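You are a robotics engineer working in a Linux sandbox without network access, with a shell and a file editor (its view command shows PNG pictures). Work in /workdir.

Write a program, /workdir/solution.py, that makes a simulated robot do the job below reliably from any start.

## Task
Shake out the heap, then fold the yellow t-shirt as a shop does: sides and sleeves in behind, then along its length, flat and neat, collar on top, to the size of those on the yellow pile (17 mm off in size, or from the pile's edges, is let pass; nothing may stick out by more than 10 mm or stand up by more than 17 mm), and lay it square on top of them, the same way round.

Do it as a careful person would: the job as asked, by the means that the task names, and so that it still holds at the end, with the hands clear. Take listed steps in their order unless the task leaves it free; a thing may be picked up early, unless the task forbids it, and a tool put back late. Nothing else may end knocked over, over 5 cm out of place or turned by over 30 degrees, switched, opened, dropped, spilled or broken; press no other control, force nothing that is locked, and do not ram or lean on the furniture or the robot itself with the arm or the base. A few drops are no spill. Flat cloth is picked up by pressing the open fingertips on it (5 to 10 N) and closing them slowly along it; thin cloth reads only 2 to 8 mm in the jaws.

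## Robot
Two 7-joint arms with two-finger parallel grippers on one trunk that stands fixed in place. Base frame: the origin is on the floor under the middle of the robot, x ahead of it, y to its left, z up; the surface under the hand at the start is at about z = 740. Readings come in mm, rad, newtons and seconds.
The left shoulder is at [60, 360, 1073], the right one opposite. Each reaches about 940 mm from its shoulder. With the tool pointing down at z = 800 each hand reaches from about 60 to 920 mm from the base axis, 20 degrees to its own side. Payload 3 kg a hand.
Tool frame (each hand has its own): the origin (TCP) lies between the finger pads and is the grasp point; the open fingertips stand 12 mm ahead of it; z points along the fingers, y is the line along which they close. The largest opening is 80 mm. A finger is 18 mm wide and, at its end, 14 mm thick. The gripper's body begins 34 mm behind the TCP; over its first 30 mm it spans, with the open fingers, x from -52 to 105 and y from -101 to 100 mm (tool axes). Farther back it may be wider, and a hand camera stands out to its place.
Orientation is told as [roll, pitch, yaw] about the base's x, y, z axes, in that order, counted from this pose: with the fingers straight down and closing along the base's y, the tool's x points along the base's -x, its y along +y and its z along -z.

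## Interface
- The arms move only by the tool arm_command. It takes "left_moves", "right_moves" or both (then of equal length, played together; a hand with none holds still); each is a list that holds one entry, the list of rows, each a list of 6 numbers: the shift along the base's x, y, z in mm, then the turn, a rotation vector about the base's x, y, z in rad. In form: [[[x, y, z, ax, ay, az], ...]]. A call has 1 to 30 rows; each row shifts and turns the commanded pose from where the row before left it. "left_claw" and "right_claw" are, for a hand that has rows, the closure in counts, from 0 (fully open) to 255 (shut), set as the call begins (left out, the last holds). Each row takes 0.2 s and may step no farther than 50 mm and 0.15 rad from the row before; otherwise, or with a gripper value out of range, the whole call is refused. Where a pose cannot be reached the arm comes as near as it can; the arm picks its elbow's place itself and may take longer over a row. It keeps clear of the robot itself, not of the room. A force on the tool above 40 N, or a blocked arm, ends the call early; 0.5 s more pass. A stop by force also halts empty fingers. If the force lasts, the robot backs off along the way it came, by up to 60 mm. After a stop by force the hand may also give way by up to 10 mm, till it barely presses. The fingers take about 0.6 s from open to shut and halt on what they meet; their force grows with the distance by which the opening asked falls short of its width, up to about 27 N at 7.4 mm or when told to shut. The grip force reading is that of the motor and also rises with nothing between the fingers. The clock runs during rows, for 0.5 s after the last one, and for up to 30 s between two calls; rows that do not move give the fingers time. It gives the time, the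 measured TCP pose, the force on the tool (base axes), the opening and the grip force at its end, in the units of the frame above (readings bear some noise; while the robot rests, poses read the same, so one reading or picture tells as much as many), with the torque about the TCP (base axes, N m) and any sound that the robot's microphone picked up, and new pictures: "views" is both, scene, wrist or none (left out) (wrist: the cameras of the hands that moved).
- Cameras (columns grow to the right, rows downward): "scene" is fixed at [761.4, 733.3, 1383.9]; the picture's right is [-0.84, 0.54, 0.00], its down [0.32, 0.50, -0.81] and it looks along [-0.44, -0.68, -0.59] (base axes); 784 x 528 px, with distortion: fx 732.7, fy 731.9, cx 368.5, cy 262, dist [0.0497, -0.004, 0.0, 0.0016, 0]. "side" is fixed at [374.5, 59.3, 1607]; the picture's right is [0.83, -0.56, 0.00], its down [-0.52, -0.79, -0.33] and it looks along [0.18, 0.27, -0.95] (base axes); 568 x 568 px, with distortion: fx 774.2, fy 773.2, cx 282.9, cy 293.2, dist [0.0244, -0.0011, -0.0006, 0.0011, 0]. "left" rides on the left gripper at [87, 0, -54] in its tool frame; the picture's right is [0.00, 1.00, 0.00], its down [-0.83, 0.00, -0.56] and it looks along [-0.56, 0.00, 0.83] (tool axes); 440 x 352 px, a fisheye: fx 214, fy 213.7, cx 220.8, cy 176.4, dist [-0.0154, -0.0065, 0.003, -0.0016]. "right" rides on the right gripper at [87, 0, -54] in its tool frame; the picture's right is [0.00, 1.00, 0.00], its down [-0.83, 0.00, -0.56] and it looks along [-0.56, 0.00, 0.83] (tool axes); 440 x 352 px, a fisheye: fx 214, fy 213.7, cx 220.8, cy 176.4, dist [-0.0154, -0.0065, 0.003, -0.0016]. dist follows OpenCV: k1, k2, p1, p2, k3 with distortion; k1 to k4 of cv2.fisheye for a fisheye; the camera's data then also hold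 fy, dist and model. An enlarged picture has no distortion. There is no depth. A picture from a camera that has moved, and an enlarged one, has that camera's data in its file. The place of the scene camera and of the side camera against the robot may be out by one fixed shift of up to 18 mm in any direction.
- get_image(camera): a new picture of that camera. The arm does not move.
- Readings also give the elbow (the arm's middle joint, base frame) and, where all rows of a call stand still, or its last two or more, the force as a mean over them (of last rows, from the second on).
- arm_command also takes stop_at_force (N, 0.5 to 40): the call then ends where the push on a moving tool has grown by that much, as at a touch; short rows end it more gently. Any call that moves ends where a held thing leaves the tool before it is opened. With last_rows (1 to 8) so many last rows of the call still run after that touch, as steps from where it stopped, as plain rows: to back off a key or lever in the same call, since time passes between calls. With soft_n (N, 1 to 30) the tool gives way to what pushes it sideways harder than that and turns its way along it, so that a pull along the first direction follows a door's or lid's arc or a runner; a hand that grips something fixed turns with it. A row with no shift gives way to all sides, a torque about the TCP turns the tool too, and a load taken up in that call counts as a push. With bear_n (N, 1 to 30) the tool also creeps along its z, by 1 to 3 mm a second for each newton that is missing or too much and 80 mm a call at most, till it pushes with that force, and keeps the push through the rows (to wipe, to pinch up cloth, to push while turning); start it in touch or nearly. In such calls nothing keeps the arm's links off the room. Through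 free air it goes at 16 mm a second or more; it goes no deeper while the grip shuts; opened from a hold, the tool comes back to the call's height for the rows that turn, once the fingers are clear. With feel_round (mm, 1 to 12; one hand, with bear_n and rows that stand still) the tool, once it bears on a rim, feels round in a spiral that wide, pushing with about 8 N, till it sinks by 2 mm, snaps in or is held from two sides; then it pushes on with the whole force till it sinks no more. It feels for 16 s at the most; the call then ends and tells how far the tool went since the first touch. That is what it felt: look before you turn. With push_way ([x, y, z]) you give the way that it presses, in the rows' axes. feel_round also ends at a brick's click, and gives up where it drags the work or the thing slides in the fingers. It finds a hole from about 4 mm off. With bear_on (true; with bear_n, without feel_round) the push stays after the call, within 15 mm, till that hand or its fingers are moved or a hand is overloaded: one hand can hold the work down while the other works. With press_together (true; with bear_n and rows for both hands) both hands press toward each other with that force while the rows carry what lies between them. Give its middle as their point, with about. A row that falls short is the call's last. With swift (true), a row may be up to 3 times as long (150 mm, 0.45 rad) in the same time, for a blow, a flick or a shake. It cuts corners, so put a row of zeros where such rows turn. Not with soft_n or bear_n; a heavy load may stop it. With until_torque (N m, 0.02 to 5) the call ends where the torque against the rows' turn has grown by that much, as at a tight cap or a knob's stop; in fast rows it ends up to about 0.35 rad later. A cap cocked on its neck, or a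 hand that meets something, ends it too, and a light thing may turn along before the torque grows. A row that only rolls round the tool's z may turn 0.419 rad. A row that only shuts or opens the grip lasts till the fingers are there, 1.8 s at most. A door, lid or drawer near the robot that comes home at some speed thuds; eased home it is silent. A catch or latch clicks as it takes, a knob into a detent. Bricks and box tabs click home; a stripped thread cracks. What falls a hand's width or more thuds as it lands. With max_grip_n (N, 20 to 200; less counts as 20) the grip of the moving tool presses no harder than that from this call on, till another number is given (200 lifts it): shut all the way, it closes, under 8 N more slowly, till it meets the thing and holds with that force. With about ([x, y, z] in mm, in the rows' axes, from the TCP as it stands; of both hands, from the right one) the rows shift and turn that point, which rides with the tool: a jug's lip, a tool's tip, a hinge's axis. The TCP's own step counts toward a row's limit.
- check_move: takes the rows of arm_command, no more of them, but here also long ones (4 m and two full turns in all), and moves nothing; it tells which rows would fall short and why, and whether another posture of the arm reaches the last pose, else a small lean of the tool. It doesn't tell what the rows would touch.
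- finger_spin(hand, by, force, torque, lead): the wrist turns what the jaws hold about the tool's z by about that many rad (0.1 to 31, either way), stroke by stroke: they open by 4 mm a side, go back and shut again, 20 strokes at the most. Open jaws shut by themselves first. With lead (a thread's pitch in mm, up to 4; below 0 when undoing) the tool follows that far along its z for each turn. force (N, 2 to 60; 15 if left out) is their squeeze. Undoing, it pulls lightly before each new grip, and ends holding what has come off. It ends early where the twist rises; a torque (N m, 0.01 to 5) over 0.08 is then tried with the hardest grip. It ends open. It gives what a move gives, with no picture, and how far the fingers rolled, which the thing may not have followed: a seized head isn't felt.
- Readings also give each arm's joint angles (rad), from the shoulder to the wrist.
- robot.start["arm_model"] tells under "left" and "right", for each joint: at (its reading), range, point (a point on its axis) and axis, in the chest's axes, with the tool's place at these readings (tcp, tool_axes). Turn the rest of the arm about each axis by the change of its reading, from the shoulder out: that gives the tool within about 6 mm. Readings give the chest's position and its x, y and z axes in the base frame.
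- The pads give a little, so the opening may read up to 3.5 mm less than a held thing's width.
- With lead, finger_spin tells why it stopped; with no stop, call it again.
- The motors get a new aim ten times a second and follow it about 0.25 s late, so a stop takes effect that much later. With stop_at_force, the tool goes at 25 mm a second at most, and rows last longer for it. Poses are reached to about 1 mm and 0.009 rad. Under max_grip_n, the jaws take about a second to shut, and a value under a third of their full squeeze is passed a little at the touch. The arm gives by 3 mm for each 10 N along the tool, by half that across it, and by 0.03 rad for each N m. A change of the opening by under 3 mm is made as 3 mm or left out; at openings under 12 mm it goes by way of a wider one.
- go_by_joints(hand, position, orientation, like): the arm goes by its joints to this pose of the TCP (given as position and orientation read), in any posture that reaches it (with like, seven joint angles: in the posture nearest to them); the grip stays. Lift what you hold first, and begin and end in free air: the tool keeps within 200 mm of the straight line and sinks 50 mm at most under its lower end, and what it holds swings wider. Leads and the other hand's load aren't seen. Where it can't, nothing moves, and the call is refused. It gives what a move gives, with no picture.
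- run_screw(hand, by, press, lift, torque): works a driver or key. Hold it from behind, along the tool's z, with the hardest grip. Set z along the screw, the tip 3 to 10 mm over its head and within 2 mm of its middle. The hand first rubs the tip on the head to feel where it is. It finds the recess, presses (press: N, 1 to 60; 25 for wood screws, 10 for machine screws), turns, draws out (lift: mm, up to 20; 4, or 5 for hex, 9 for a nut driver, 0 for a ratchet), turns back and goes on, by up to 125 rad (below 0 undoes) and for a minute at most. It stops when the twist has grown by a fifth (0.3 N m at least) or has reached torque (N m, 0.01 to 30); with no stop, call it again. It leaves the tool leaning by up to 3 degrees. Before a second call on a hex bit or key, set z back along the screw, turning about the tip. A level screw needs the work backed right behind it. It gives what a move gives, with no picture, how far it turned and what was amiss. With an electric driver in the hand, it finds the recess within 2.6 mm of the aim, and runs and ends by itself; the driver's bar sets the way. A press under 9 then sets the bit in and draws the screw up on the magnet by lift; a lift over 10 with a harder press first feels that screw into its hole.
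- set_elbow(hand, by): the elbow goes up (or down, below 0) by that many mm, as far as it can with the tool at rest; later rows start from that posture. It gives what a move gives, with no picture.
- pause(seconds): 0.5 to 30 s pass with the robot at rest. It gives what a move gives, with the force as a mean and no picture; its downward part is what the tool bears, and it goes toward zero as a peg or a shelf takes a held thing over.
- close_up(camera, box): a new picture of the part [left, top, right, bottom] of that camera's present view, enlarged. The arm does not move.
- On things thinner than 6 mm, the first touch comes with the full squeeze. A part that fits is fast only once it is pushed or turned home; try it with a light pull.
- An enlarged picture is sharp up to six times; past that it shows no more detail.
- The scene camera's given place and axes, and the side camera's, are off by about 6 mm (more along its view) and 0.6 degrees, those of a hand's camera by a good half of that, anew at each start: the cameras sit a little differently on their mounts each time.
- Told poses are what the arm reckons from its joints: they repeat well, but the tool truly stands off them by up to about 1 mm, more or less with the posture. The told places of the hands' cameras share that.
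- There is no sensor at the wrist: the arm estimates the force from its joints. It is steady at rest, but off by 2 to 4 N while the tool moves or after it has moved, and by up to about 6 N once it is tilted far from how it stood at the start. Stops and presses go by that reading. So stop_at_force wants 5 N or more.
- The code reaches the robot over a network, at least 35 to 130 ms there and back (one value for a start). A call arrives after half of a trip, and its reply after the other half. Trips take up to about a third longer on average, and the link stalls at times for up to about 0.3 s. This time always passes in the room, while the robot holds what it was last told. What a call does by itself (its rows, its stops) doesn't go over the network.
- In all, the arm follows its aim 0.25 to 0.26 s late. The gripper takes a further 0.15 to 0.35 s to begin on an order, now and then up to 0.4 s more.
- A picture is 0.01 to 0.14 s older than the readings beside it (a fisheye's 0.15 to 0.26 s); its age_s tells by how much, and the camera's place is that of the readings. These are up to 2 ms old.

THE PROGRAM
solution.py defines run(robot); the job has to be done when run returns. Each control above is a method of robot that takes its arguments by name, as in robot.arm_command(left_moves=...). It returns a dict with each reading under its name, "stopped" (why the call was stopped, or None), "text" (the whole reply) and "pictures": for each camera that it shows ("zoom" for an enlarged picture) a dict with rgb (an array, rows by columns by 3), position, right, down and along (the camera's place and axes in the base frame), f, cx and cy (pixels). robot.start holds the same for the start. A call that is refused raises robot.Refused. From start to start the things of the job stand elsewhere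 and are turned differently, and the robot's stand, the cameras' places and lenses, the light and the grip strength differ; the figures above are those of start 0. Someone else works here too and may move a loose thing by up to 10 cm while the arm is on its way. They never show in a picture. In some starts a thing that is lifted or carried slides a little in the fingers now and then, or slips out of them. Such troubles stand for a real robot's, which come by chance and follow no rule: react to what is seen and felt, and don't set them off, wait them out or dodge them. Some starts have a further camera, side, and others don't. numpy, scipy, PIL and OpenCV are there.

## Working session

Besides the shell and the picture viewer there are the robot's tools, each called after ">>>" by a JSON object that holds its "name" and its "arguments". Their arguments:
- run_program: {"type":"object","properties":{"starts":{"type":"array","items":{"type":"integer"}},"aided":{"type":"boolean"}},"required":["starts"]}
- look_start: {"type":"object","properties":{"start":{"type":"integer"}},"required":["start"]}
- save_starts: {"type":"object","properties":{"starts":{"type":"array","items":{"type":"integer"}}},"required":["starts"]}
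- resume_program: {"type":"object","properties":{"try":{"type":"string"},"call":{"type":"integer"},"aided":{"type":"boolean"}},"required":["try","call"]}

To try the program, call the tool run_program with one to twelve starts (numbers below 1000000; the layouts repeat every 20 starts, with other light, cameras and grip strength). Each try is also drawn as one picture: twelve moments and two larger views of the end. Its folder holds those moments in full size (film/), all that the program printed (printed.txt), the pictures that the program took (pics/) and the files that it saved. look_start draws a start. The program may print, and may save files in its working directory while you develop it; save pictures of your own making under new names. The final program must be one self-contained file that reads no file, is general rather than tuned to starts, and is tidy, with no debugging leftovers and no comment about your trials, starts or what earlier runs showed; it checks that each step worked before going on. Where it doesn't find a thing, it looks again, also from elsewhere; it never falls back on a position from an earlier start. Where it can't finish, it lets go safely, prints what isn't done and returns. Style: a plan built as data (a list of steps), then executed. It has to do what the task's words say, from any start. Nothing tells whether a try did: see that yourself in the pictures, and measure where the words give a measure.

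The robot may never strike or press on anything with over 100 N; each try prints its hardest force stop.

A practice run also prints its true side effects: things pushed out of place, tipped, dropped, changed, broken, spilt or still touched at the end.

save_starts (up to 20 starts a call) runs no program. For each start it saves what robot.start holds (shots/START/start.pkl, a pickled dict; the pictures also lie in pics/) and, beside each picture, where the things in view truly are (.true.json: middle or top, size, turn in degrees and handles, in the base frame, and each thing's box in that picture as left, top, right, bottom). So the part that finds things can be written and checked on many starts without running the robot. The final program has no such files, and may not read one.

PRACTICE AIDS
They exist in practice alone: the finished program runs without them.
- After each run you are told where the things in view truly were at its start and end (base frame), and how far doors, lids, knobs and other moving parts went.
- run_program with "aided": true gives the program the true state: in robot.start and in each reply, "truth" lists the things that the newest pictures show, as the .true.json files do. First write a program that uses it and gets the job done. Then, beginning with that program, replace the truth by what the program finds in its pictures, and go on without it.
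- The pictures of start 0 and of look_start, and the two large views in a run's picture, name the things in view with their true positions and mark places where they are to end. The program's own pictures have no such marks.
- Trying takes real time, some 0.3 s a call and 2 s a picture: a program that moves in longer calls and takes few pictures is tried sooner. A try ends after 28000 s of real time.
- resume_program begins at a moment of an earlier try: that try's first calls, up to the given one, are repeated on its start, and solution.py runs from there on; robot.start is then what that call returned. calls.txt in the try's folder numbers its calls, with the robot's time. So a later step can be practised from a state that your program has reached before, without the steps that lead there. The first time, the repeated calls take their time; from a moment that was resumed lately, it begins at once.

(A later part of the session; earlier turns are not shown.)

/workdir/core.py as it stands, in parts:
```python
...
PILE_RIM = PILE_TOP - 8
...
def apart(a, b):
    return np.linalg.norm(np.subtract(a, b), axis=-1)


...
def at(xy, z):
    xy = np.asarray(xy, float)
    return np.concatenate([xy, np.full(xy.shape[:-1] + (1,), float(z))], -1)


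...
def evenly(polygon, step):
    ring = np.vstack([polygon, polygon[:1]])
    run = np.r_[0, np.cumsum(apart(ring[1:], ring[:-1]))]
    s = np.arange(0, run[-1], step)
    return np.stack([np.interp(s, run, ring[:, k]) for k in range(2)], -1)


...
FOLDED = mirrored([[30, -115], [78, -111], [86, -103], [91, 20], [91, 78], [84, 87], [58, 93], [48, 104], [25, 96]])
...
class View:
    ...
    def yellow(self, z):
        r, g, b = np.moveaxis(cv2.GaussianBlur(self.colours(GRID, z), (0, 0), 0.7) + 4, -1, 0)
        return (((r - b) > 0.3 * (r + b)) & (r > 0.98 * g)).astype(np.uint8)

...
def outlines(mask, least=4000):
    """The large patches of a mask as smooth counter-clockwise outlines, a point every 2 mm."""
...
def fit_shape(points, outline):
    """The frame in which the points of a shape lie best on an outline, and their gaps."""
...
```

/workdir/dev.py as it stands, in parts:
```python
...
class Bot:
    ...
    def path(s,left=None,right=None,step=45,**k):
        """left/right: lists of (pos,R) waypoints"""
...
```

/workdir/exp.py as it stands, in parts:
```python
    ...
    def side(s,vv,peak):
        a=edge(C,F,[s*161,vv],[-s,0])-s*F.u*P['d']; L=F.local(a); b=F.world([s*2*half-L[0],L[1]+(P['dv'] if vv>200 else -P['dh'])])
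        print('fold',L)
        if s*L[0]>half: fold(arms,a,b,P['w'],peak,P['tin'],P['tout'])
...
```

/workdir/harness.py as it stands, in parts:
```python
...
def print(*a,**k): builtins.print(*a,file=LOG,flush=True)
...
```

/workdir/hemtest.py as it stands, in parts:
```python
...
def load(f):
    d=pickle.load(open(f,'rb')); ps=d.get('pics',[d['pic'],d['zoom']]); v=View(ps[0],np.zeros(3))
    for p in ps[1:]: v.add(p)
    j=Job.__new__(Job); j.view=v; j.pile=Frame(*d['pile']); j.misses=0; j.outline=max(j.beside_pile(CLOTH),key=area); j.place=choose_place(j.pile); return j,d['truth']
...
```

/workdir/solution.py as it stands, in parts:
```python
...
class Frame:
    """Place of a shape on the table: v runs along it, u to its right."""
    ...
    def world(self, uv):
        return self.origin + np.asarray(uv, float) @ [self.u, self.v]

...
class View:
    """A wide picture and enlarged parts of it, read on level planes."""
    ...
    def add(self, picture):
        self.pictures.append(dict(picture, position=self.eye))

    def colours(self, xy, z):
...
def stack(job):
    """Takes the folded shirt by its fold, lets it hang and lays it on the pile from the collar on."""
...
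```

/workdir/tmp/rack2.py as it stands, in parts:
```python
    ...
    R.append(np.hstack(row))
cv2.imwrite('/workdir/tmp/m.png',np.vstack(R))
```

>>> {"name": "run_program", "arguments": {"starts": [202,205,206,207,209,210,211,213,215,216,218,220]}}

```text
start 202: the program ran to its end; ended at 300 s after 152 calls; force stops 0; side effects: none; picture: runs/035_start202/film.png
truly, at the start (base frame, mm): yellow t-shirt middle [601.0, 281.0, 767.0], its own corners (two of the hem, then the upper outer ends) [[608.0, 289.0, 741.0], [552.0, 271.0, 741.0], [514.0, 259.0, 742.0], [689.0, 308.0, 741.0]], the middle of its top edge [499.0, 314.0, 743.0], 24% lying open; folded yellow t-shirt middle [620.0, 41.0, 771.0], turned -99.0 degrees; folded yellow t-shirt middle [630.0, 37.0, 750.0], turned -101.0 degrees
truly, at the end (base frame, mm): yellow t-shirt middle [616.0, 47.0, 794.0], its own corners (two of the hem, then the upper outer ends) [[711.0, 97.0, 790.0], [684.0, 14.0, 785.0], [631.0, -4.0, 796.0], [647.0, 102.0, 792.0]], the middle of its top edge [741.0, 37.0, 779.0], 29% lying open; folded yellow t-shirt middle [620.0, 41.0, 771.0], turned -99.0 degrees; folded yellow t-shirt middle [630.0, 37.0, 750.0], turned -101.0 degrees
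The shirt is 10 mm off the pile's size and edges, and sticks out by 6 mm.
The shirt lies folded on the pile.

start 205: the program ran to its end; ended at 374 s after 177 calls; force stops 0; side effects: none; picture: runs/035_start205/film.png
truly, at the start (base frame, mm): yellow t-shirt middle [593.0, 267.0, 768.0], its own corners (two of the hem, then the upper outer ends) [[643.0, 226.0, 742.0], [651.0, 317.0, 742.0], [634.0, 354.0, 741.0], [600.0, 174.0, 741.0]], the middle of its top edge [510.0, 327.0, 742.0], 20% lying open; folded yellow t-shirt middle [593.0, -59.0, 771.0], turned -90.0 degrees; folded yellow t-shirt middle [603.0, -56.0, 750.0], turned -93.0 degrees
truly, at the end (base frame, mm): yellow t-shirt middle [583.0, -60.0, 794.0], its own corners (two of the hem, then the upper outer ends) [[669.0, -41.0, 787.0], [664.0, -94.0, 786.0], [598.0, -98.0, 793.0], [590.0, 7.0, 794.0]], the middle of its top edge [709.0, -50.0, 781.0], 29% lying open; folded yellow t-shirt middle [593.0, -59.0, 771.0], turned -90.0 degrees; folded yellow t-shirt middle [603.0, -56.0, 750.0], turned -93.0 degrees
The shirt is 7 mm off the pile's size and edges, and sticks out by 4 mm.
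The shirt lies folded on the pile.

start 206: the program ran to its end; ended at 473 s after 267 calls; force stops 0; side effects: none; picture: runs/035_start206/film.png
truly, at the start (base frame, mm): yellow t-shirt middle [582.0, 264.0, 768.0], its own corners (two of the hem, then the upper outer ends) [[574.0, 199.0, 742.0], [656.0, 242.0, 742.0], [678.0, 276.0, 741.0], [508.0, 208.0, 741.0]], the middle of its top edge [588.0, 366.0, 742.0], 20% lying open; folded yellow t-shirt middle [712.0, -34.0, 771.0], turned -105.0 degrees; folded yellow t-shirt middle [721.0, -34.0, 750.0], turned -107.0 degrees
truly, at the end (base frame, mm): yellow t-shirt middle [705.0, -30.0, 793.0], its own corners (two of the hem, then the upper outer ends) [[800.0, 20.0, 786.0], [766.0, -76.0, 784.0], [734.0, -40.0, 796.0], [742.0, 19.0, 799.0]], the middle of its top edge [823.0, -72.0, 773.0], 32% lying open; folded yellow t-shirt middle [709.0, -33.0, 771.0], turned -104.0 degrees; folded yellow t-shirt middle [719.0, -33.0, 750.0], turned -107.0 degrees
The shirt is 18 mm off the pile's size and edges, and sticks out by 19 mm.
Could not leave it neat and square: something sticks out.
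Could not shake the shirt out and lay it face down: the pile was not found.
Could not shake the shirt out and lay it face down: the pile was not found.
Could not shake the shirt out and lay it face down: the pile was not found.
Not done: shake the shirt out and lay it face down; fold the first sleeve in; fold the first side in; fold the second sleeve in; fold the second side in; fold the shirt along its length; lay it on the pile, collar on top; pat it flat; leave it neat and square

start 207: the program ran to its end; ended at 404 s after 194 calls; force stops 0; side effects: none; picture: runs/035_start207/film.png
truly, at the start (base frame, mm): yellow t-shirt middle [575.0, 272.0, 768.0], its own corners (two of the hem, then the upper outer ends) [[513.0, 249.0, 742.0], [589.0, 197.0, 742.0], [629.0, 193.0, 741.0], [490.0, 312.0, 741.0]], the middle of its top edge [667.0, 315.0, 742.0], 20% lying open; folded yellow t-shirt middle [689.0, -18.0, 771.0], turned -100.0 degrees; folded yellow t-shirt middle [699.0, -21.0, 750.0], turned -103.0 degrees
truly, at the end (base frame, mm): yellow t-shirt middle [682.0, -15.0, 794.0], its own corners (two of the hem, then the upper outer ends) [[758.0, -10.0, 787.0], [741.0, -51.0, 786.0], [695.0, -24.0, 786.0], [697.0, -59.0, 807.0]], the middle of its top edge [803.0, -44.0, 784.0], 29% lying open; folded yellow t-shirt middle [689.0, -18.0, 771.0], turned -100.0 degrees; folded yellow t-shirt middle [699.0, -21.0, 750.0], turned -103.0 degrees
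The shirt is 8 mm off the pile's size and edges, and sticks out by 3 mm.
The shirt lies folded on the pile.

start 209: the program ran to its end; ended at 986 s after 461 calls; force stops 0; side effects: none; picture: runs/035_start209/film.png
truly, at the start (base frame, mm): yellow t-shirt middle [583.0, 286.0, 768.0], its own corners (two of the hem, then the upper outer ends) [[567.0, 349.0, 742.0], [506.0, 280.0, 742.0], [499.0, 240.0, 741.0], [632.0, 366.0, 741.0]], the middle of its top edge [616.0, 189.0, 742.0], 20% lying open; folded yellow t-shirt middle [607.0, -15.0, 771.0], turned -64.0 degrees; folded yellow t-shirt middle [614.0, -10.0, 750.0], turned -66.0 degrees
truly, at the end (base frame, mm): yellow t-shirt middle [602.0, -17.0, 794.0], its own corners (two of the hem, then the upper outer ends) [[665.0, 64.0, 786.0], [669.0, -5.0, 786.0], [617.0, -30.0, 791.0], [603.0, 44.0, 793.0]], the middle of its top edge [717.0, 30.0, 771.0], 28% lying open; folded yellow t-shirt middle [606.0, -16.0, 771.0], turned -64.0 degrees; folded yellow t-shirt middle [613.0, -11.0, 750.0], turned -67.0 degrees
The shirt is 14 mm off the pile's size and edges, and sticks out by 9 mm.
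Could not leave it neat and square: something sticks out.
The shirt is 7 mm off the pile's size and edges, and sticks out by 4 mm.
The shirt lies folded on the pile.

start 210: the program ran to its end; ended at 365 s after 179 calls; force stops 0; side effects: none; picture: runs/035_start210/film.png
truly, at the start (base frame, mm): yellow t-shirt middle [577.0, 268.0, 768.0], its own corners (two of the hem, then the upper outer ends) [[531.0, 221.0, 742.0], [622.0, 205.0, 742.0], [660.0, 219.0, 741.0], [483.0, 268.0, 741.0]], the middle of its top edge [643.0, 346.0, 742.0], 20% lying open; folded yellow t-shirt middle [737.0, 36.0, 771.0], turned -93.0 degrees; folded yellow t-shirt middle [747.0, 36.0, 750.0], turned -96.0 degrees
truly, at the end (base frame, mm): yellow t-shirt middle [729.0, 38.0, 793.0], its own corners (two of the hem, then the upper outer ends) [[799.0, 59.0, 790.0], [795.0, 6.0, 788.0], [750.0, 53.0, 790.0], [767.0, 83.0, 796.0]], the middle of its top edge [845.0, 28.0, 783.0], 29% lying open; folded yellow t-shirt middle [737.0, 36.0, 771.0], turned -93.0 degrees; folded yellow t-shirt middle [747.0, 36.0, 750.0], turned -96.0 degrees
The shirt is 5 mm off the pile's size and edges, and sticks out by 4 mm.
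The shirt lies folded on the pile.

start 211: the program ran to its end; ended at 299 s after 152 calls; force stops 0; side effects: none; picture: runs/035_start211/film.png
truly, at the start (base frame, mm): yellow t-shirt middle [568.0, 278.0, 767.0], its own corners (two of the hem, then the upper outer ends) [[558.0, 275.0, 741.0], [615.0, 262.0, 741.0], [654.0, 252.0, 742.0], [479.0, 301.0, 741.0]], the middle of its top edge [639.0, 197.0, 743.0], 25% lying open; folded yellow t-shirt middle [702.0, -45.0, 771.0], turned -83.0 degrees; folded yellow t-shirt middle [714.0, -36.0, 750.0], turned -86.0 degrees
truly, at the end (base frame, mm): yellow t-shirt middle [695.0, -46.0, 794.0], its own corners (two of the hem, then the upper outer ends) [[752.0, 8.0, 783.0], [749.0, -63.0, 786.0], [720.0, -86.0, 794.0], [719.0, -43.0, 796.0]], the middle of its top edge [823.0, -32.0, 778.0], 30% lying open; folded yellow t-shirt middle [702.0, -45.0, 771.0], turned -83.0 degrees; folded yellow t-shirt middle [714.0, -36.0, 750.0], turned -86.0 degrees
The shirt is 8 mm off the pile's size and edges, and sticks out by 4 mm.
The shirt lies folded on the pile.

start 213: the program ran to its end; ended at 1441 s after 711 calls; force stops 0; side effects: none; picture: runs/035_start213/film.png
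truly, at the start (base frame, mm): yellow t-shirt middle [597.0, 287.0, 767.0], its own corners (two of the hem, then the upper outer ends) [[601.0, 297.0, 741.0], [557.0, 258.0, 741.0], [525.0, 233.0, 742.0], [669.0, 345.0, 741.0]], the middle of its top edge [490.0, 279.0, 743.0], 25% lying open; folded yellow t-shirt middle [648.0, -12.0, 771.0], turned -102.0 degrees; folded yellow t-shirt middle [658.0, -13.0, 750.0], turned -105.0 degrees
truly, at the end (base frame, mm): yellow t-shirt middle [629.0, -3.0, 796.0], its own corners (two of the hem, then the upper outer ends) [[736.0, 10.0, 789.0], [704.0, -53.0, 788.0], [622.0, -41.0, 803.0], [668.0, 43.0, 799.0]], the middle of its top edge [744.0, -33.0, 783.0], 27% lying open; folded yellow t-shirt middle [648.0, -12.0, 771.0], turned -102.0 degrees; folded yellow t-shirt middle [658.0, -13.0, 750.0], turned -105.0 degrees
The shirt is 12 mm off the pile's size and edges, and sticks out by 9 mm.
Could not leave it neat and square: something sticks out.
Could not fold the shirt along its length: the fingers closed on nothing.
Could not fold the shirt along its length: the fingers closed on nothing.
Could not fold the shirt along its length: the fingers closed on nothing.
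Shaking out: the cloth slipped out of a hand; trying again.
The shirt is 13 mm off the pile's size and edges, and sticks out by 13 mm.
Could not leave it neat and square: something sticks out.
Shaking out: the fingers closed on nothing; trying again.
The shirt is 10 mm off the pile's size and edges, and sticks out by 9 mm.
The shirt lies folded on the pile.

start 215: the program ran to its end; ended at 428 s after 195 calls; force stops 0; side effects: none; picture: runs/035_start215/film.png
truly, at the start (base frame, mm): yellow t-shirt middle [584.0, 286.0, 768.0], its own corners (two of the hem, then the upper outer ends) [[569.0, 350.0, 742.0], [507.0, 282.0, 742.0], [498.0, 243.0, 741.0], [634.0, 364.0, 741.0]], the middle of its top edge [614.0, 188.0, 742.0], 20% lying open; folded yellow t-shirt middle [687.0, -15.0, 771.0], turned -78.0 degrees; folded yellow t-shirt middle [698.0, -3.0, 750.0], turned -81.0 degrees
truly, at the end (base frame, mm): yellow t-shirt middle [680.0, -24.0, 793.0], its own corners (two of the hem, then the upper outer ends) [[756.0, 40.0, 783.0], [767.0, -59.0, 785.0], [688.0, -52.0, 789.0], [727.0, -52.0, 797.0]], the middle of its top edge [808.0, -6.0, 777.0], 30% lying open; folded yellow t-shirt middle [687.0, -15.0, 771.0], turned -78.0 degrees; folded yellow t-shirt middle [698.0, -3.0, 750.0], turned -81.0 degrees
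The shirt is 10 mm off the pile's size and edges, and sticks out by 7 mm.
The shirt lies folded on the pile.

start 216: the program ran to its end; ended at 404 s after 192 calls; force stops 0; side effects: none; picture: runs/035_start216/film.png
truly, at the start (base frame, mm): yellow t-shirt middle [579.0, 266.0, 768.0], its own corners (two of the hem, then the upper outer ends) [[552.0, 206.0, 742.0], [642.0, 221.0, 742.0], [674.0, 247.0, 741.0], [491.0, 235.0, 741.0]], the middle of its top edge [616.0, 361.0, 742.0], 20% lying open; folded yellow t-shirt middle [583.0, -14.0, 771.0], turned -114.0 degrees; folded yellow t-shirt middle [592.0, -10.0, 750.0], turned -117.0 degrees
truly, at the end (base frame, mm): yellow t-shirt middle [570.0, -9.0, 794.0], its own corners (two of the hem, then the upper outer ends) [[668.0, 9.0, 786.0], [615.0, -75.0, 794.0], [564.0, -48.0, 792.0], [603.0, 32.0, 797.0]], the middle of its top edge [682.0, -55.0, 783.0], 28% lying open; folded yellow t-shirt middle [583.0, -14.0, 771.0], turned -114.0 degrees; folded yellow t-shirt middle [592.0, -10.0, 750.0], turned -117.0 degrees
The shirt is 4 mm off the pile's size and edges, and sticks out by 3 mm.
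The shirt lies folded on the pile.

start 218: the program ran to its end; ended at 433 s after 203 calls; force stops 0; side effects: none; picture: runs/035_start218/film.png
truly, at the start (base frame, mm): yellow t-shirt middle [579.0, 291.0, 767.0], its own corners (two of the hem, then the upper outer ends) [[572.0, 299.0, 741.0], [589.0, 242.0, 741.0], [599.0, 203.0, 742.0], [555.0, 380.0, 741.0]], the middle of its top edge [543.0, 190.0, 743.0], 24% lying open; folded yellow t-shirt middle [691.0, -46.0, 771.0], turned -95.0 degrees; folded yellow t-shirt middle [701.0, -48.0, 750.0], turned -98.0 degrees
truly, at the end (base frame, mm): yellow t-shirt middle [693.0, -46.0, 793.0], its own corners (two of the hem, then the upper outer ends) [[769.0, -12.0, 794.0], [745.0, -84.0, 789.0], [743.0, -41.0, 787.0], [720.0, -44.0, 794.0]], the middle of its top edge [812.0, -71.0, 767.0], 30% lying open; folded yellow t-shirt middle [691.0, -46.0, 771.0], turned -95.0 degrees; folded yellow t-shirt middle [701.0, -48.0, 750.0], turned -98.0 degrees
Shaking out: the fingers closed on nothing; trying again.
The shirt is 8 mm off the pile's size and edges, and sticks out by 5 mm.
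The shirt lies folded on the pile.

start 220: the program ran to its end; ended at 338 s after 164 calls; force stops 0; side effects: none; picture: runs/035_start220/film.png
truly, at the start (base frame, mm): yellow t-shirt middle [595.0, 261.0, 767.0], its own corners (two of the hem, then the upper outer ends) [[605.0, 256.0, 741.0], [572.0, 305.0, 741.0], [550.0, 339.0, 742.0], [645.0, 184.0, 741.0]], the middle of its top edge [599.0, 369.0, 743.0], 25% lying open; folded yellow t-shirt middle [695.0, 14.0, 771.0], turned -60.0 degrees; folded yellow t-shirt middle [701.0, 18.0, 750.0], turned -62.0 degrees
truly, at the end (base frame, mm): yellow t-shirt middle [688.0, 11.0, 795.0], its own corners (two of the hem, then the upper outer ends) [[728.0, 83.0, 793.0], [757.0, 27.0, 791.0], [704.0, 19.0, 786.0], [686.0, 60.0, 795.0]], the middle of its top edge [797.0, 73.0, 781.0], 29% lying open; folded yellow t-shirt middle [695.0, 14.0, 771.0], turned -60.0 degrees; folded yellow t-shirt middle [701.0, 18.0, 750.0], turned -62.0 degrees
Shaking out: the fingers closed on nothing; trying again.
The shirt is 6 mm off the pile's size and edges, and sticks out by 5 mm.
The shirt lies folded on the pile.
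```

View /workdir/runs/035_start206/film.png

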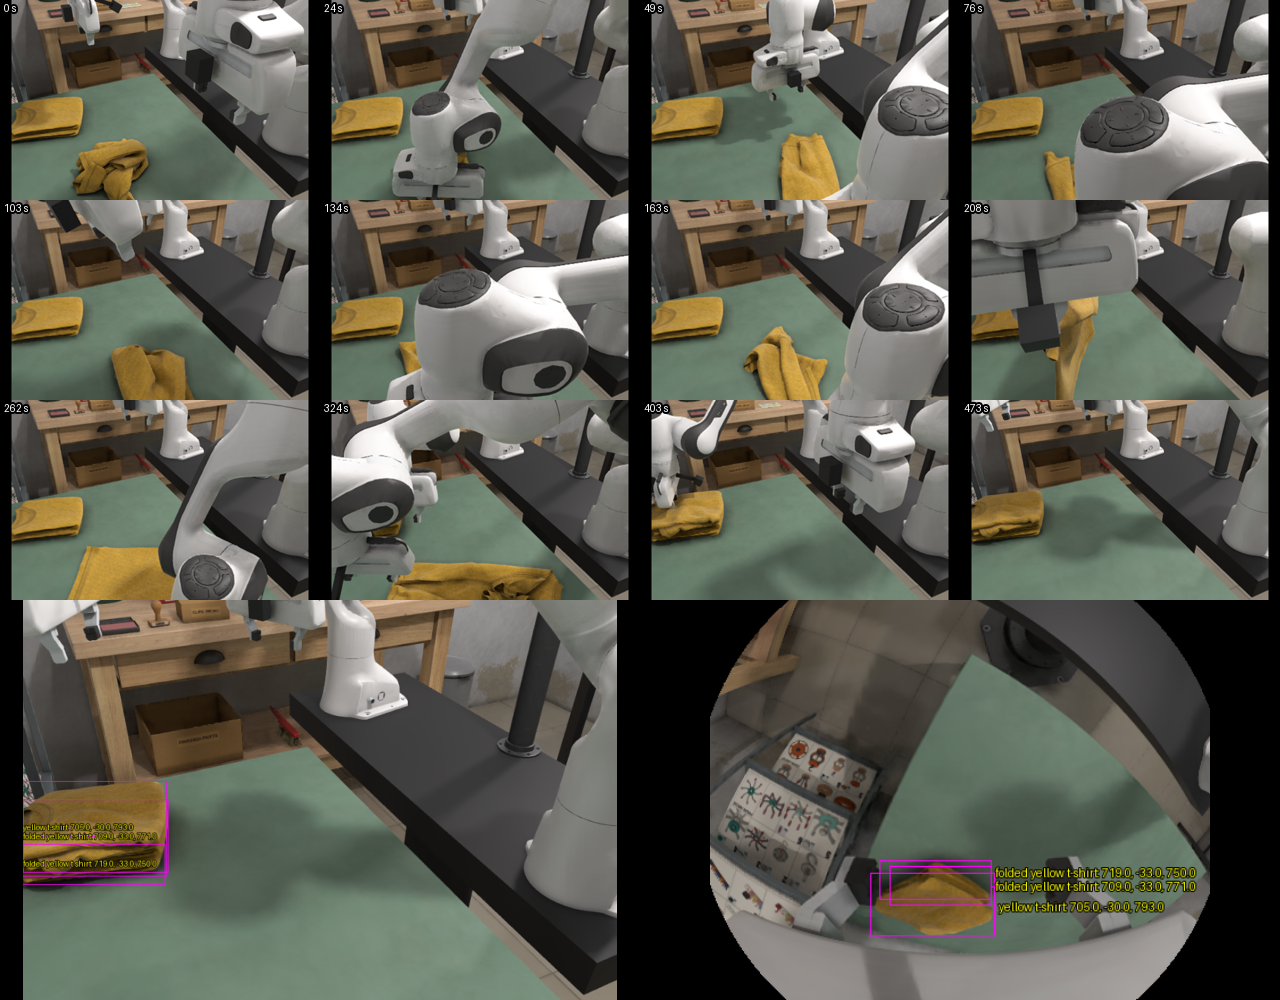

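```bash
cd /workdir; ls runs/035_start206/pics | tr '\n' ' '; cat runs/035_start206/pics/007_zoom.json; echo; cat runs/035_start206/pics/006_left.json; ls runs/035_start206/film
```

```text
000_left.json 000_left.png 000_right.json 000_right.png 000_scene.json 000_scene.png 000_side.json 000_side.png 004_left.json 004_left.png 006_left.json 006_left.png 007_zoom.json 007_zoom.png 010_left.json 010_left.png 011_zoom.json 011_zoom.png 014_left.json 014_left.png 015_zoom.json 015_zoom.png 029_left.json 029_left.png 030_zoom.json 030_zoom.png 048_left.json 048_left.png 049_zoom.json 049_zoom.png 063_left.json 063_left.png 064_zoom.json 064_zoom.png 081_left.json 081_left.png 082_zoom.json 082_zoom.png 094_left.json 094_left.png 095_zoom.json 095_zoom.png 111_left.json 111_left.png 112_zoom.json 112_zoom.png 128_left.json 128_left.png 129_zoom.json 129_zoom.png 143_left.json 143_left.png 144_zoom.json 144_zoom.png 145_zoom.json 145_zoom.png 154_left.json 154_left.png 155_zoom.json 155_zoom.png 164_left.json 164_left.png 165_zoom.json 165_zoom.png 174_left.json 174_left.png 175_zoom.json 175_zoom.png 184_left.json 184_left.png 185_zoom.json 185_zoom.png 198_left.json 198_left.png 199_zoom.json 199_zoom.png 201_left.json 201_left.png 202_zoom.json 202_zoom.png 240_left.json 240_left.png 241_zoom.json 241_zoom.png 245_left.json 245_left.png 247_left.json 247_left.png 250_left.json 250_left.png 252_left.json 252_left.png 253_zoom.json 253_zoom.png 255_left.json 255_left.png 257_left.json 257_left.png 258_zoom.json 258_zoom.png 260_left.json 260_left.png 262_left.json 262_left.png 263_zoom.json 263_zoom.png 267_left.json 267_left.png 269_left.json 269_left.png 271_left.json 271_left.png 273_left.json 273_left.png 274_zoom.json 274_zoom.png 276_left.json 276_left.png 278_left.json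 278_left.png 279_zoom.json 279_zoom.png 282_left.json 282_left.png 284_left.json 284_left.png 285_zoom.json 285_zoom.png 289_left.json 289_left.png 291_left.json 291_left.png 293_left.json 293_left.png 295_left.json 295_left.png 296_zoom.json 296_zoom.png 298_left.json 298_left.png 300_left.json 300_left.png 301_zoom.json 301_zoom.png 303_left.json 303_left.png 305_left.json 305_left.png 306_zoom.json 306_zoom.png {"position": [620.5, 21.9, 1141.7], "right": [0.5181, 0.8553, 0.0036], "down": [0.7543, -0.4589, 0.4696], "along": [0.4033, -0.2405, -0.8828], "f": 323.6, "cx": 231.4, "cy": 343.1, "age_s": 0.171}
{"position": [620.3, 21.6, 1142.0], "right": [0.5186, 0.855, 0.0036], "down": [0.7541, -0.4594, 0.4695], "along": [0.4031, -0.2408, -0.8829], "f": 214.0, "cx": 220.8, "cy": 176.4, "fy": 213.7, "dist": [-0.0154, -0.0065, 0.003, -0.0016], "model": "fisheye", "age_s": 0.188}00_0s.png
01_24s.png
02_49s.png
03_76s.png
04_103s.png
05_134s.png
06_163s.png
07_208s.png
08_262s.png
09_324s.png
10_403s.png
11_473s.png
```

```bash
cd /workdir; cat > rv.py <<'E'
"""Offline views of a run of the final program."""
import glob,json,re,sys,os
exec(open('/workdir/solution.py').read())
from PIL import Image
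np.set_printoptions(precision=1,suppress=True,linewidth=220)
def pic(f):
    d=json.load(open(f[:-4]+'.json')); d={k:(np.array(v) if isinstance(v,list) and k!='dist' else v) for k,v in d.items()}
    d['rgb']=np.array(Image.open(f).convert('RGB')); return d
def views(run,mount=np.zeros(3)):
    out=[]
    for f in sorted(glob.glob(f'/workdir/runs/{run}/pics/*.png')):
        n=int(os.path.basename(f)[:3])
        if n==0: continue
        if f.endswith('left.png'): out.append((n,View(pic(f),mount)))
        elif f.endswith('zoom.png'): out[-1][1].add(pic(f))
    return out
def top(v,frame,half,step,z):
    uv=np.stack(np.meshgrid(np.arange(-half,half,step),np.arange(half,-half,-step)),-1)
    return np.clip(v.colours(frame.world(uv),z)*1.2,0,255).astype('u1')[:,:,::-1].copy()
def sheet(T,n,f='/workdir/tmp/m.png'):
    T=list(T); T+=[T[0]*0]*(-len(T)%n); cv2.imwrite(f,np.vstack([np.hstack(T[i:i+n]) for i in range(0,len(T),n)]))
def label(im,s): cv2.putText(im,s,(4,16),0,.5,(255,255,255),1); return im
E
python3 - <<'E'
exec(open('/workdir/rv.py').read())
V=views('035_start206'); T=[]
for n,v in V:
    if 140<n<265:
        F=Frame((600,250),(1,0)) if n<200 else Frame((700,-30),(1,0))
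        if 140<n<200: F=Frame((530,400),(1,0))
        T.append(label(top(v,F,320 if n<200 else 200,2 if n<200 else 1.25,743 if n<200 else 785),str(n)))
sheet(T,5)
E
```

```text
(no output)
```

View /workdir/tmp/m.png

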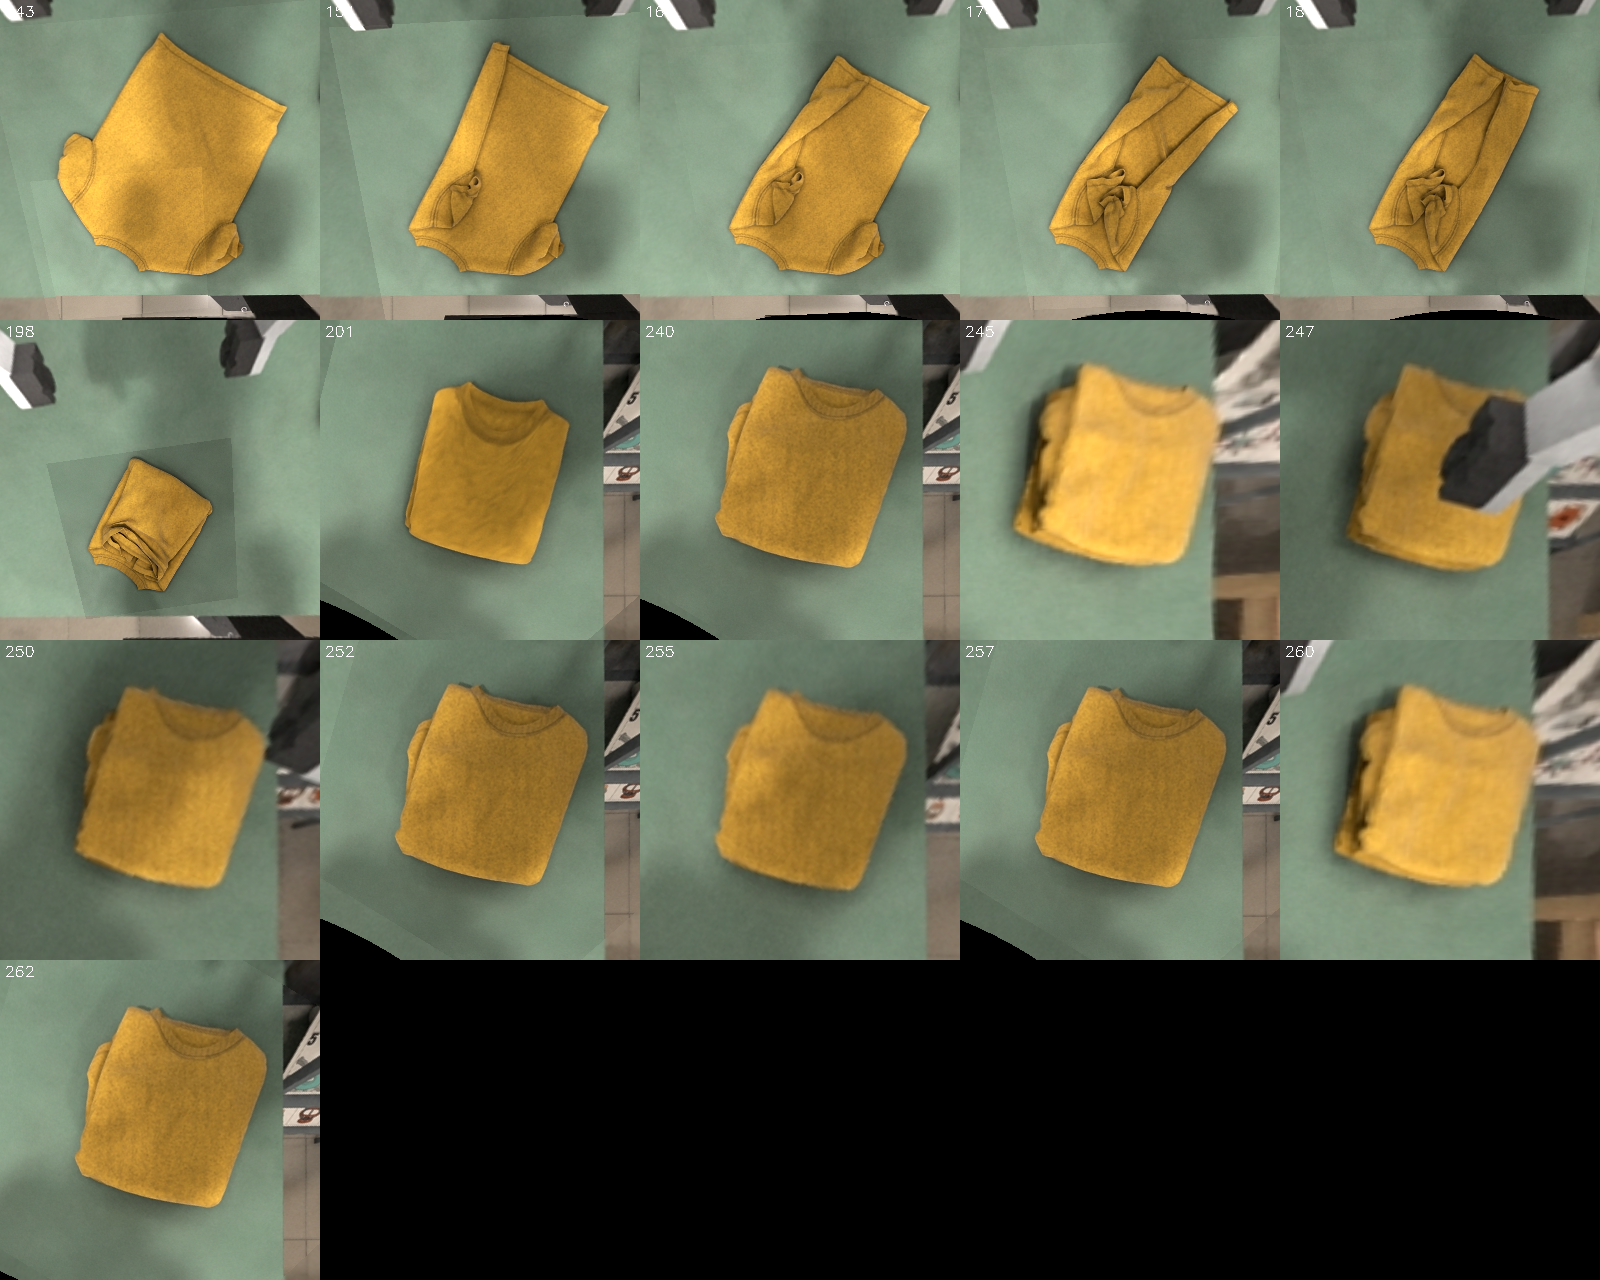

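```bash
cd /workdir; cat > ends2.py <<'E'
exec(open('/workdir/rv.py').read())
def setup(run):
    V=views(run); P=[]
    for n,v in V[:6]:
        if len(v.pictures)>1 and 1080<v.eye[2]<1180:
            fits=[fit_shape(evenly(FOLDED,6.0),o) for o in outlines(v.yellow(PILE_RIM),20000)]
            fits=[(np.mean(g<6),f) for f,g in fits]
            if fits and max(f[0] for f in fits)>.72: P.append((v,max(fits,key=lambda f:f[0])[1]))
        if len(P)==2: break
    mount=P[0][0].axes@at((P[1][1].origin-P[0][1].origin)/2,0)
    return views(run,mount),Frame((P[0][1].origin+P[1][1].origin)/2,P[0][1].v+P[1][1].v)
def finals(run):
    V,pile=setup(run); calls=[l.split() for l in open(f'/workdir/runs/{run}/calls.txt')]; out=[]
    near=[i for i,(n,v) in enumerate(V) if i>3 and len(v.pictures)>1 and apart(v.eye[:2],pile.origin)<150 and v.eye[2]<1180]
    for i in near:
        if i-1 in near and V[i][0]-V[i-1][0]>25:
            fits=[fit_shape(evenly(FOLDED,6.0),o) for o in outlines(V[i-1][1].yellow(PILE_RIM),20000)]
            p=max(fits,key=lambda f:np.mean(f[1]<6))[0]; out.append((V[i][0],V[i][1],p,V[i-1][1]))
    return out
if __name__=='__main__':
    T=[]
    for run in sorted(sum([glob.glob(f'/workdir/runs/{a}*') for a in sys.argv[1:]],[])):
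        run=os.path.basename(run)
        for n,v,p,_ in finals(run):
            im=top(v,p,140,.875,792)
            box=np.round((np.array([[-94.5,108.5],[94.5,108.5],[94.5,-120.5],[-94.5,-120.5]])*[1,-1]+140)/.875).astype(np.int32)
            cv2.polylines(im,[box],True,(255,0,0),1); T.append(label(im,f'{run} {n}'))
    sheet(T,5)
E
python3 ends2.py 035_
```

```text
(no output)
```

View /workdir/tmp/m.png

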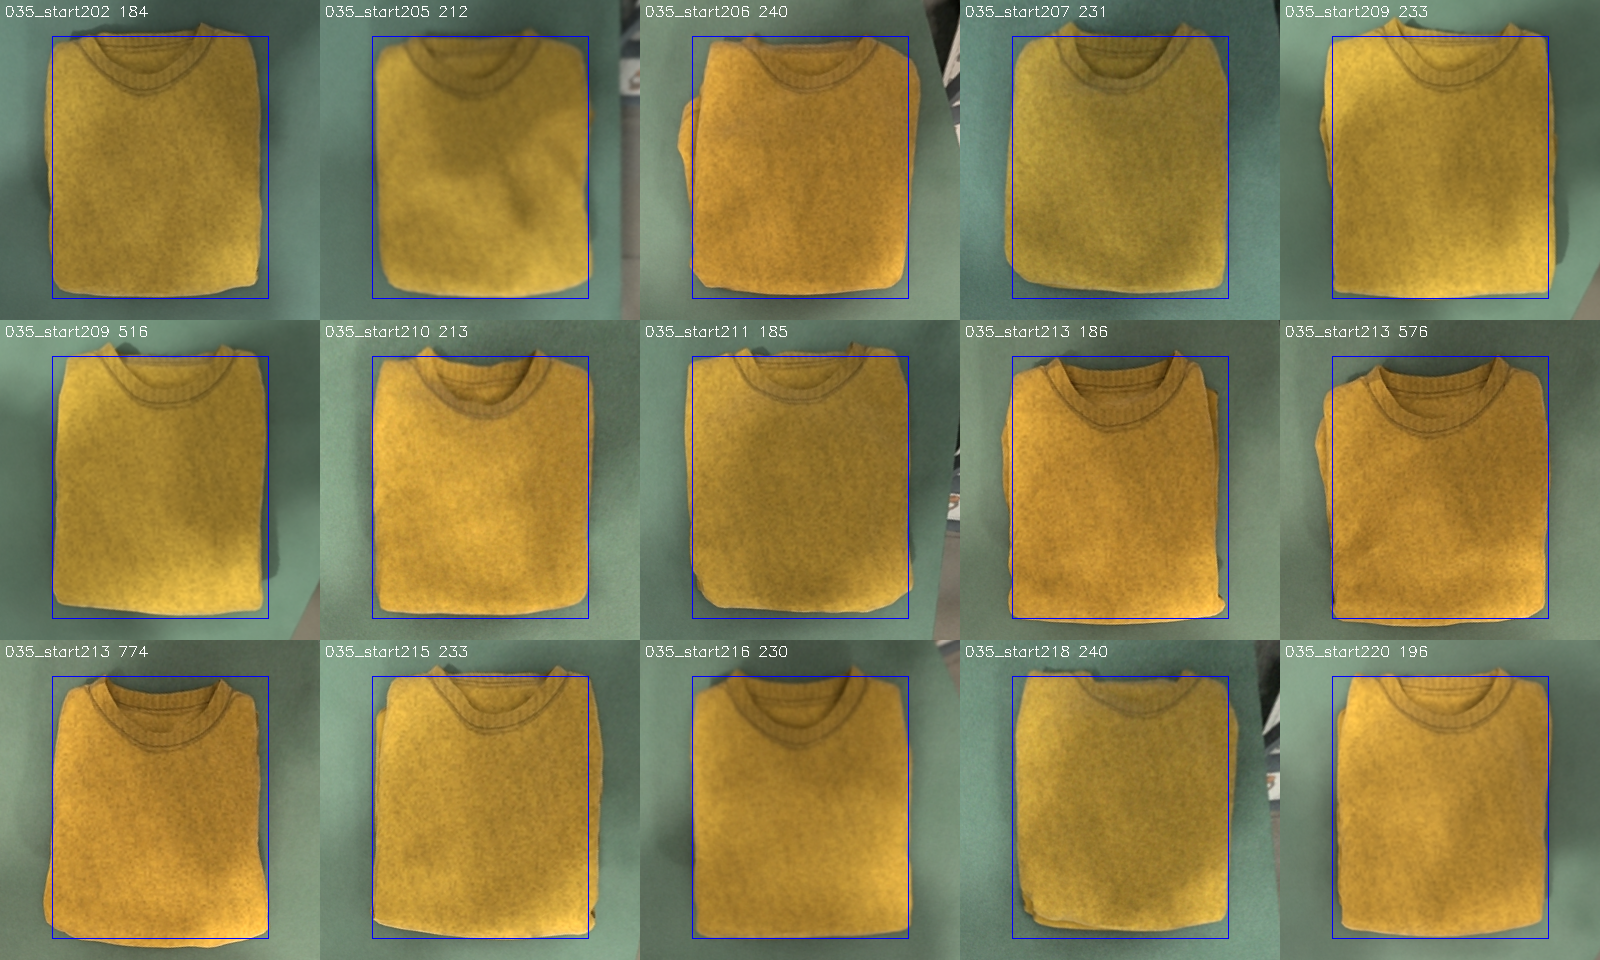

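```bash
cd /workdir; python3 - <<'E'
exec(open('/workdir/rv.py').read())
V=views('035_start213'); T=[]
for n,v in V:
    if v.eye[2]>1130 and n>20 and len(v.pictures)>1 and v.eye[1]>200:
        T.append(label(top(v,Frame((530,400),(1,0)),340,3.4,743),str(n)))
print(len(T)); sheet(T,8)
E
```

```text
48
```

View /workdir/tmp/m.png

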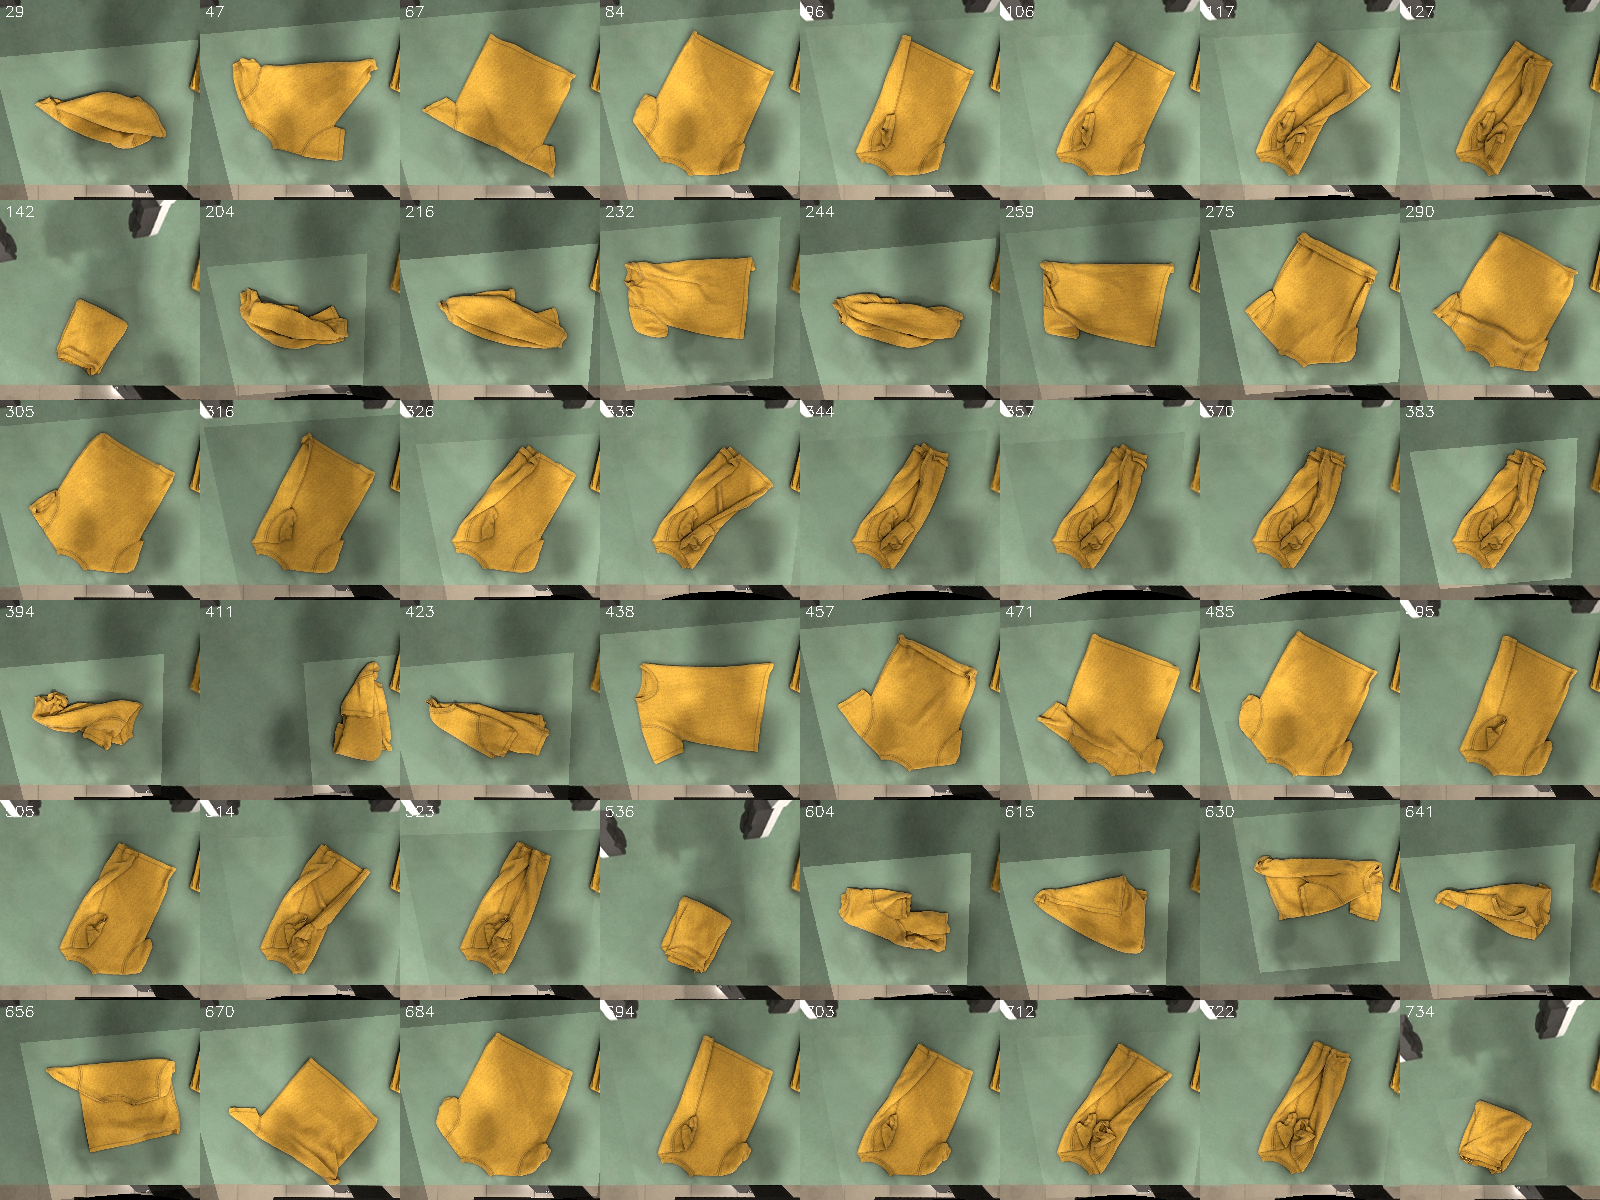

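```bash
cd /workdir; python3 - <<'E'
exec(open('/workdir/rv.py').read())
T=[]
for run in ('218','220','209'):
  V=views('035_start'+run); R=[]
  for n,v in V:
    if v.eye[2]>1130 and n>12 and len(v.pictures)>1 and v.eye[1]>200:
        R.append(label(top(v,Frame((530,400),(1,0)),340,3.4,743),run+' '+str(n)))
  T+=R+[R[0]*0]*(-len(R)%8)
print(len(T)); sheet(T,8)
E
python3 - <<'E'
exec(open('/workdir/rv.py').read())
for s in (0,1,2,5):
  for f in glob.glob(f'/workdir/shots/{s}/pics/*side.true.json')+glob.glob(f'/workdir/shots/{s}/pics/*scene.true.json'):
    t=json.load(open(f)); t=t if isinstance(t,list) else t['things']
    print(s,os.path.basename(f),[o for o in t if o['name'].startswith('folded')][:1])
E
grep -h "TRUE END end" runs/03[34]*/log.txt | sed 's/.*neck/neck/' | cut -c1-60
```

```text
64
0 000_side.true.json [{'name': 'folded yellow t-shirt', 'centre': [695.0, 14.0, 771.0], 'size': [189.0, 229.0, 21.0], 'yaw': -60.0, 'tilt': 0, 'foot_top_z': [761.0, 782.0], 'box': [479, 313, 578, 542]}]
0 000_scene.true.json [{'name': 'folded yellow t-shirt', 'centre': [695.0, 14.0, 771.0], 'size': [189.0, 229.0, 21.0], 'yaw': -60.0, 'tilt': 0, 'foot_top_z': [761.0, 782.0], 'box': [-40, 282, 192, 435]}]
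1 000_side.true.json [{'name': 'folded yellow t-shirt', 'centre': [657.0, -64.0, 771.0], 'size': [189.0, 229.0, 21.0], 'yaw': -93.0, 'tilt': 0, 'foot_top_z': [761.0, 782.0], 'box': [454, 369, 578, 450]}]
1 000_scene.true.json [{'name': 'folded yellow t-shirt', 'centre': [657.0, -64.0, 771.0], 'size': [189.0, 229.0, 21.0], 'yaw': -93.0, 'tilt': 0, 'foot_top_z': [761.0, 782.0], 'box': [83, 212, 288, 377]}]
2 000_side.true.json [{'name': 'folded yellow t-shirt', 'centre': [620.0, 41.0, 771.0], 'size': [189.0, 229.0, 21.0], 'yaw': -99.0, 'tilt': 0, 'foot_top_z': [761.0, 782.0], 'box': [5, 443, 195, 587]}]
2 000_scene.true.json [{'name': 'folded yellow t-shirt', 'centre': [620.0, 41.0, 771.0], 'size': [189.0, 229.0, 21.0], 'yaw': -99.0, 'tilt': 0, 'foot_top_z': [761.0, 782.0], 'box': [30, 270, 259, 410]}]
5 000_side.true.json [{'name': 'folded yellow t-shirt', 'centre': [593.0, -59.0, 771.0], 'size': [189.0, 229.0, 21.0], 'yaw': -90.0, 'tilt': 0, 'foot_top_z': [761.0, 782.0], 'box': [-12, 413, 146, 587]}]
5 000_scene.true.json [{'name': 'folded yellow t-shirt', 'centre': [593.0, -59.0, 771.0], 'size': [189.0, 229.0, 21.0], 'yaw': -90.0, 'tilt': 0, 'foot_top_z': [761.0, 782.0], 'box': [411, 230, 604, 329]}]
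neck [-19.1 106.9] top 809.0 mid z 792.0 pile [695.0, 14.0, 
neck [ 12.7 119.2] top 814.0 mid z 793.0 pile [650.0, -63.0,
neck [ -9.5 120.1] top 813.0 mid z 793.0 pile [687.0, 10.0, 
neck [ -6.6 118.7] top 811.0 mid z 792.0 pile [696.0, -47.0,
neck [  9.8 118.4] top 815.0 mid z 793.0 pile [695.0, -35.0,
neck [  2.1 105.7] top 810.0 mid z 793.0 pile [648.0, -12.0,
neck [-10.2 114.5] top 809.0 mid z 792.0 pile [629.0, -37.0,
neck [ -8.8 112.7] top 815.0 mid z 794.0 pile [686.0, -46.0,
neck [-18.6 126.7] top 813.0 mid z 793.0 pile [614.0, 43.0, 
neck [  6.3 107.9] top 813.0 mid z 793.0 pile [559.0, -50.0,
neck [ -6.1 110.7] top 812.0 mid z 793.0 pile [566.0, -57.0,
neck [ 14.  119.1] top 812.0 mid z 793.0 pile [582.0, -11.0,
neck [-21.  113.7] top 815.0 mid z 795.0 pile [695.0, 14.0, 
neck [  3.9 117.4] top 811.0 mid z 793.0 pile [657.0, -64.0,
neck [-13.4 112.8] top 813.0 mid z 793.0 pile [695.0, 14.0, 
neck [  0.6 119.8] top 816.0 mid z 795.0 pile [702.0, -45.0,
neck [ -0.2 115. ] top 817.0 mid z 794.0 pile [710.0, -37.0,
neck [ -1.6 118.2] top 815.0 mid z 795.0 pile [648.0, -12.0,
neck [  4.1 115.4] top 817.0 mid z 794.0 pile [633.0, -37.0,
neck [ -1.9 102.2] top 813.0 mid z 794.0 pile [691.0, -46.0,
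neck [  6.1 121.4] top 812.0 mid z 791.0 pile [620.0, 41.0, 
neck [  0.9 113.7] top 816.0 mid z 795.0 pile [568.0, -47.0,
neck [ 12.1 110.1] top 816.0 mid z 795.0 pile [568.0, -55.0,
neck [-26.8 114.4] top 814.0 mid z 793.0 pile [582.0, -11.0,
```

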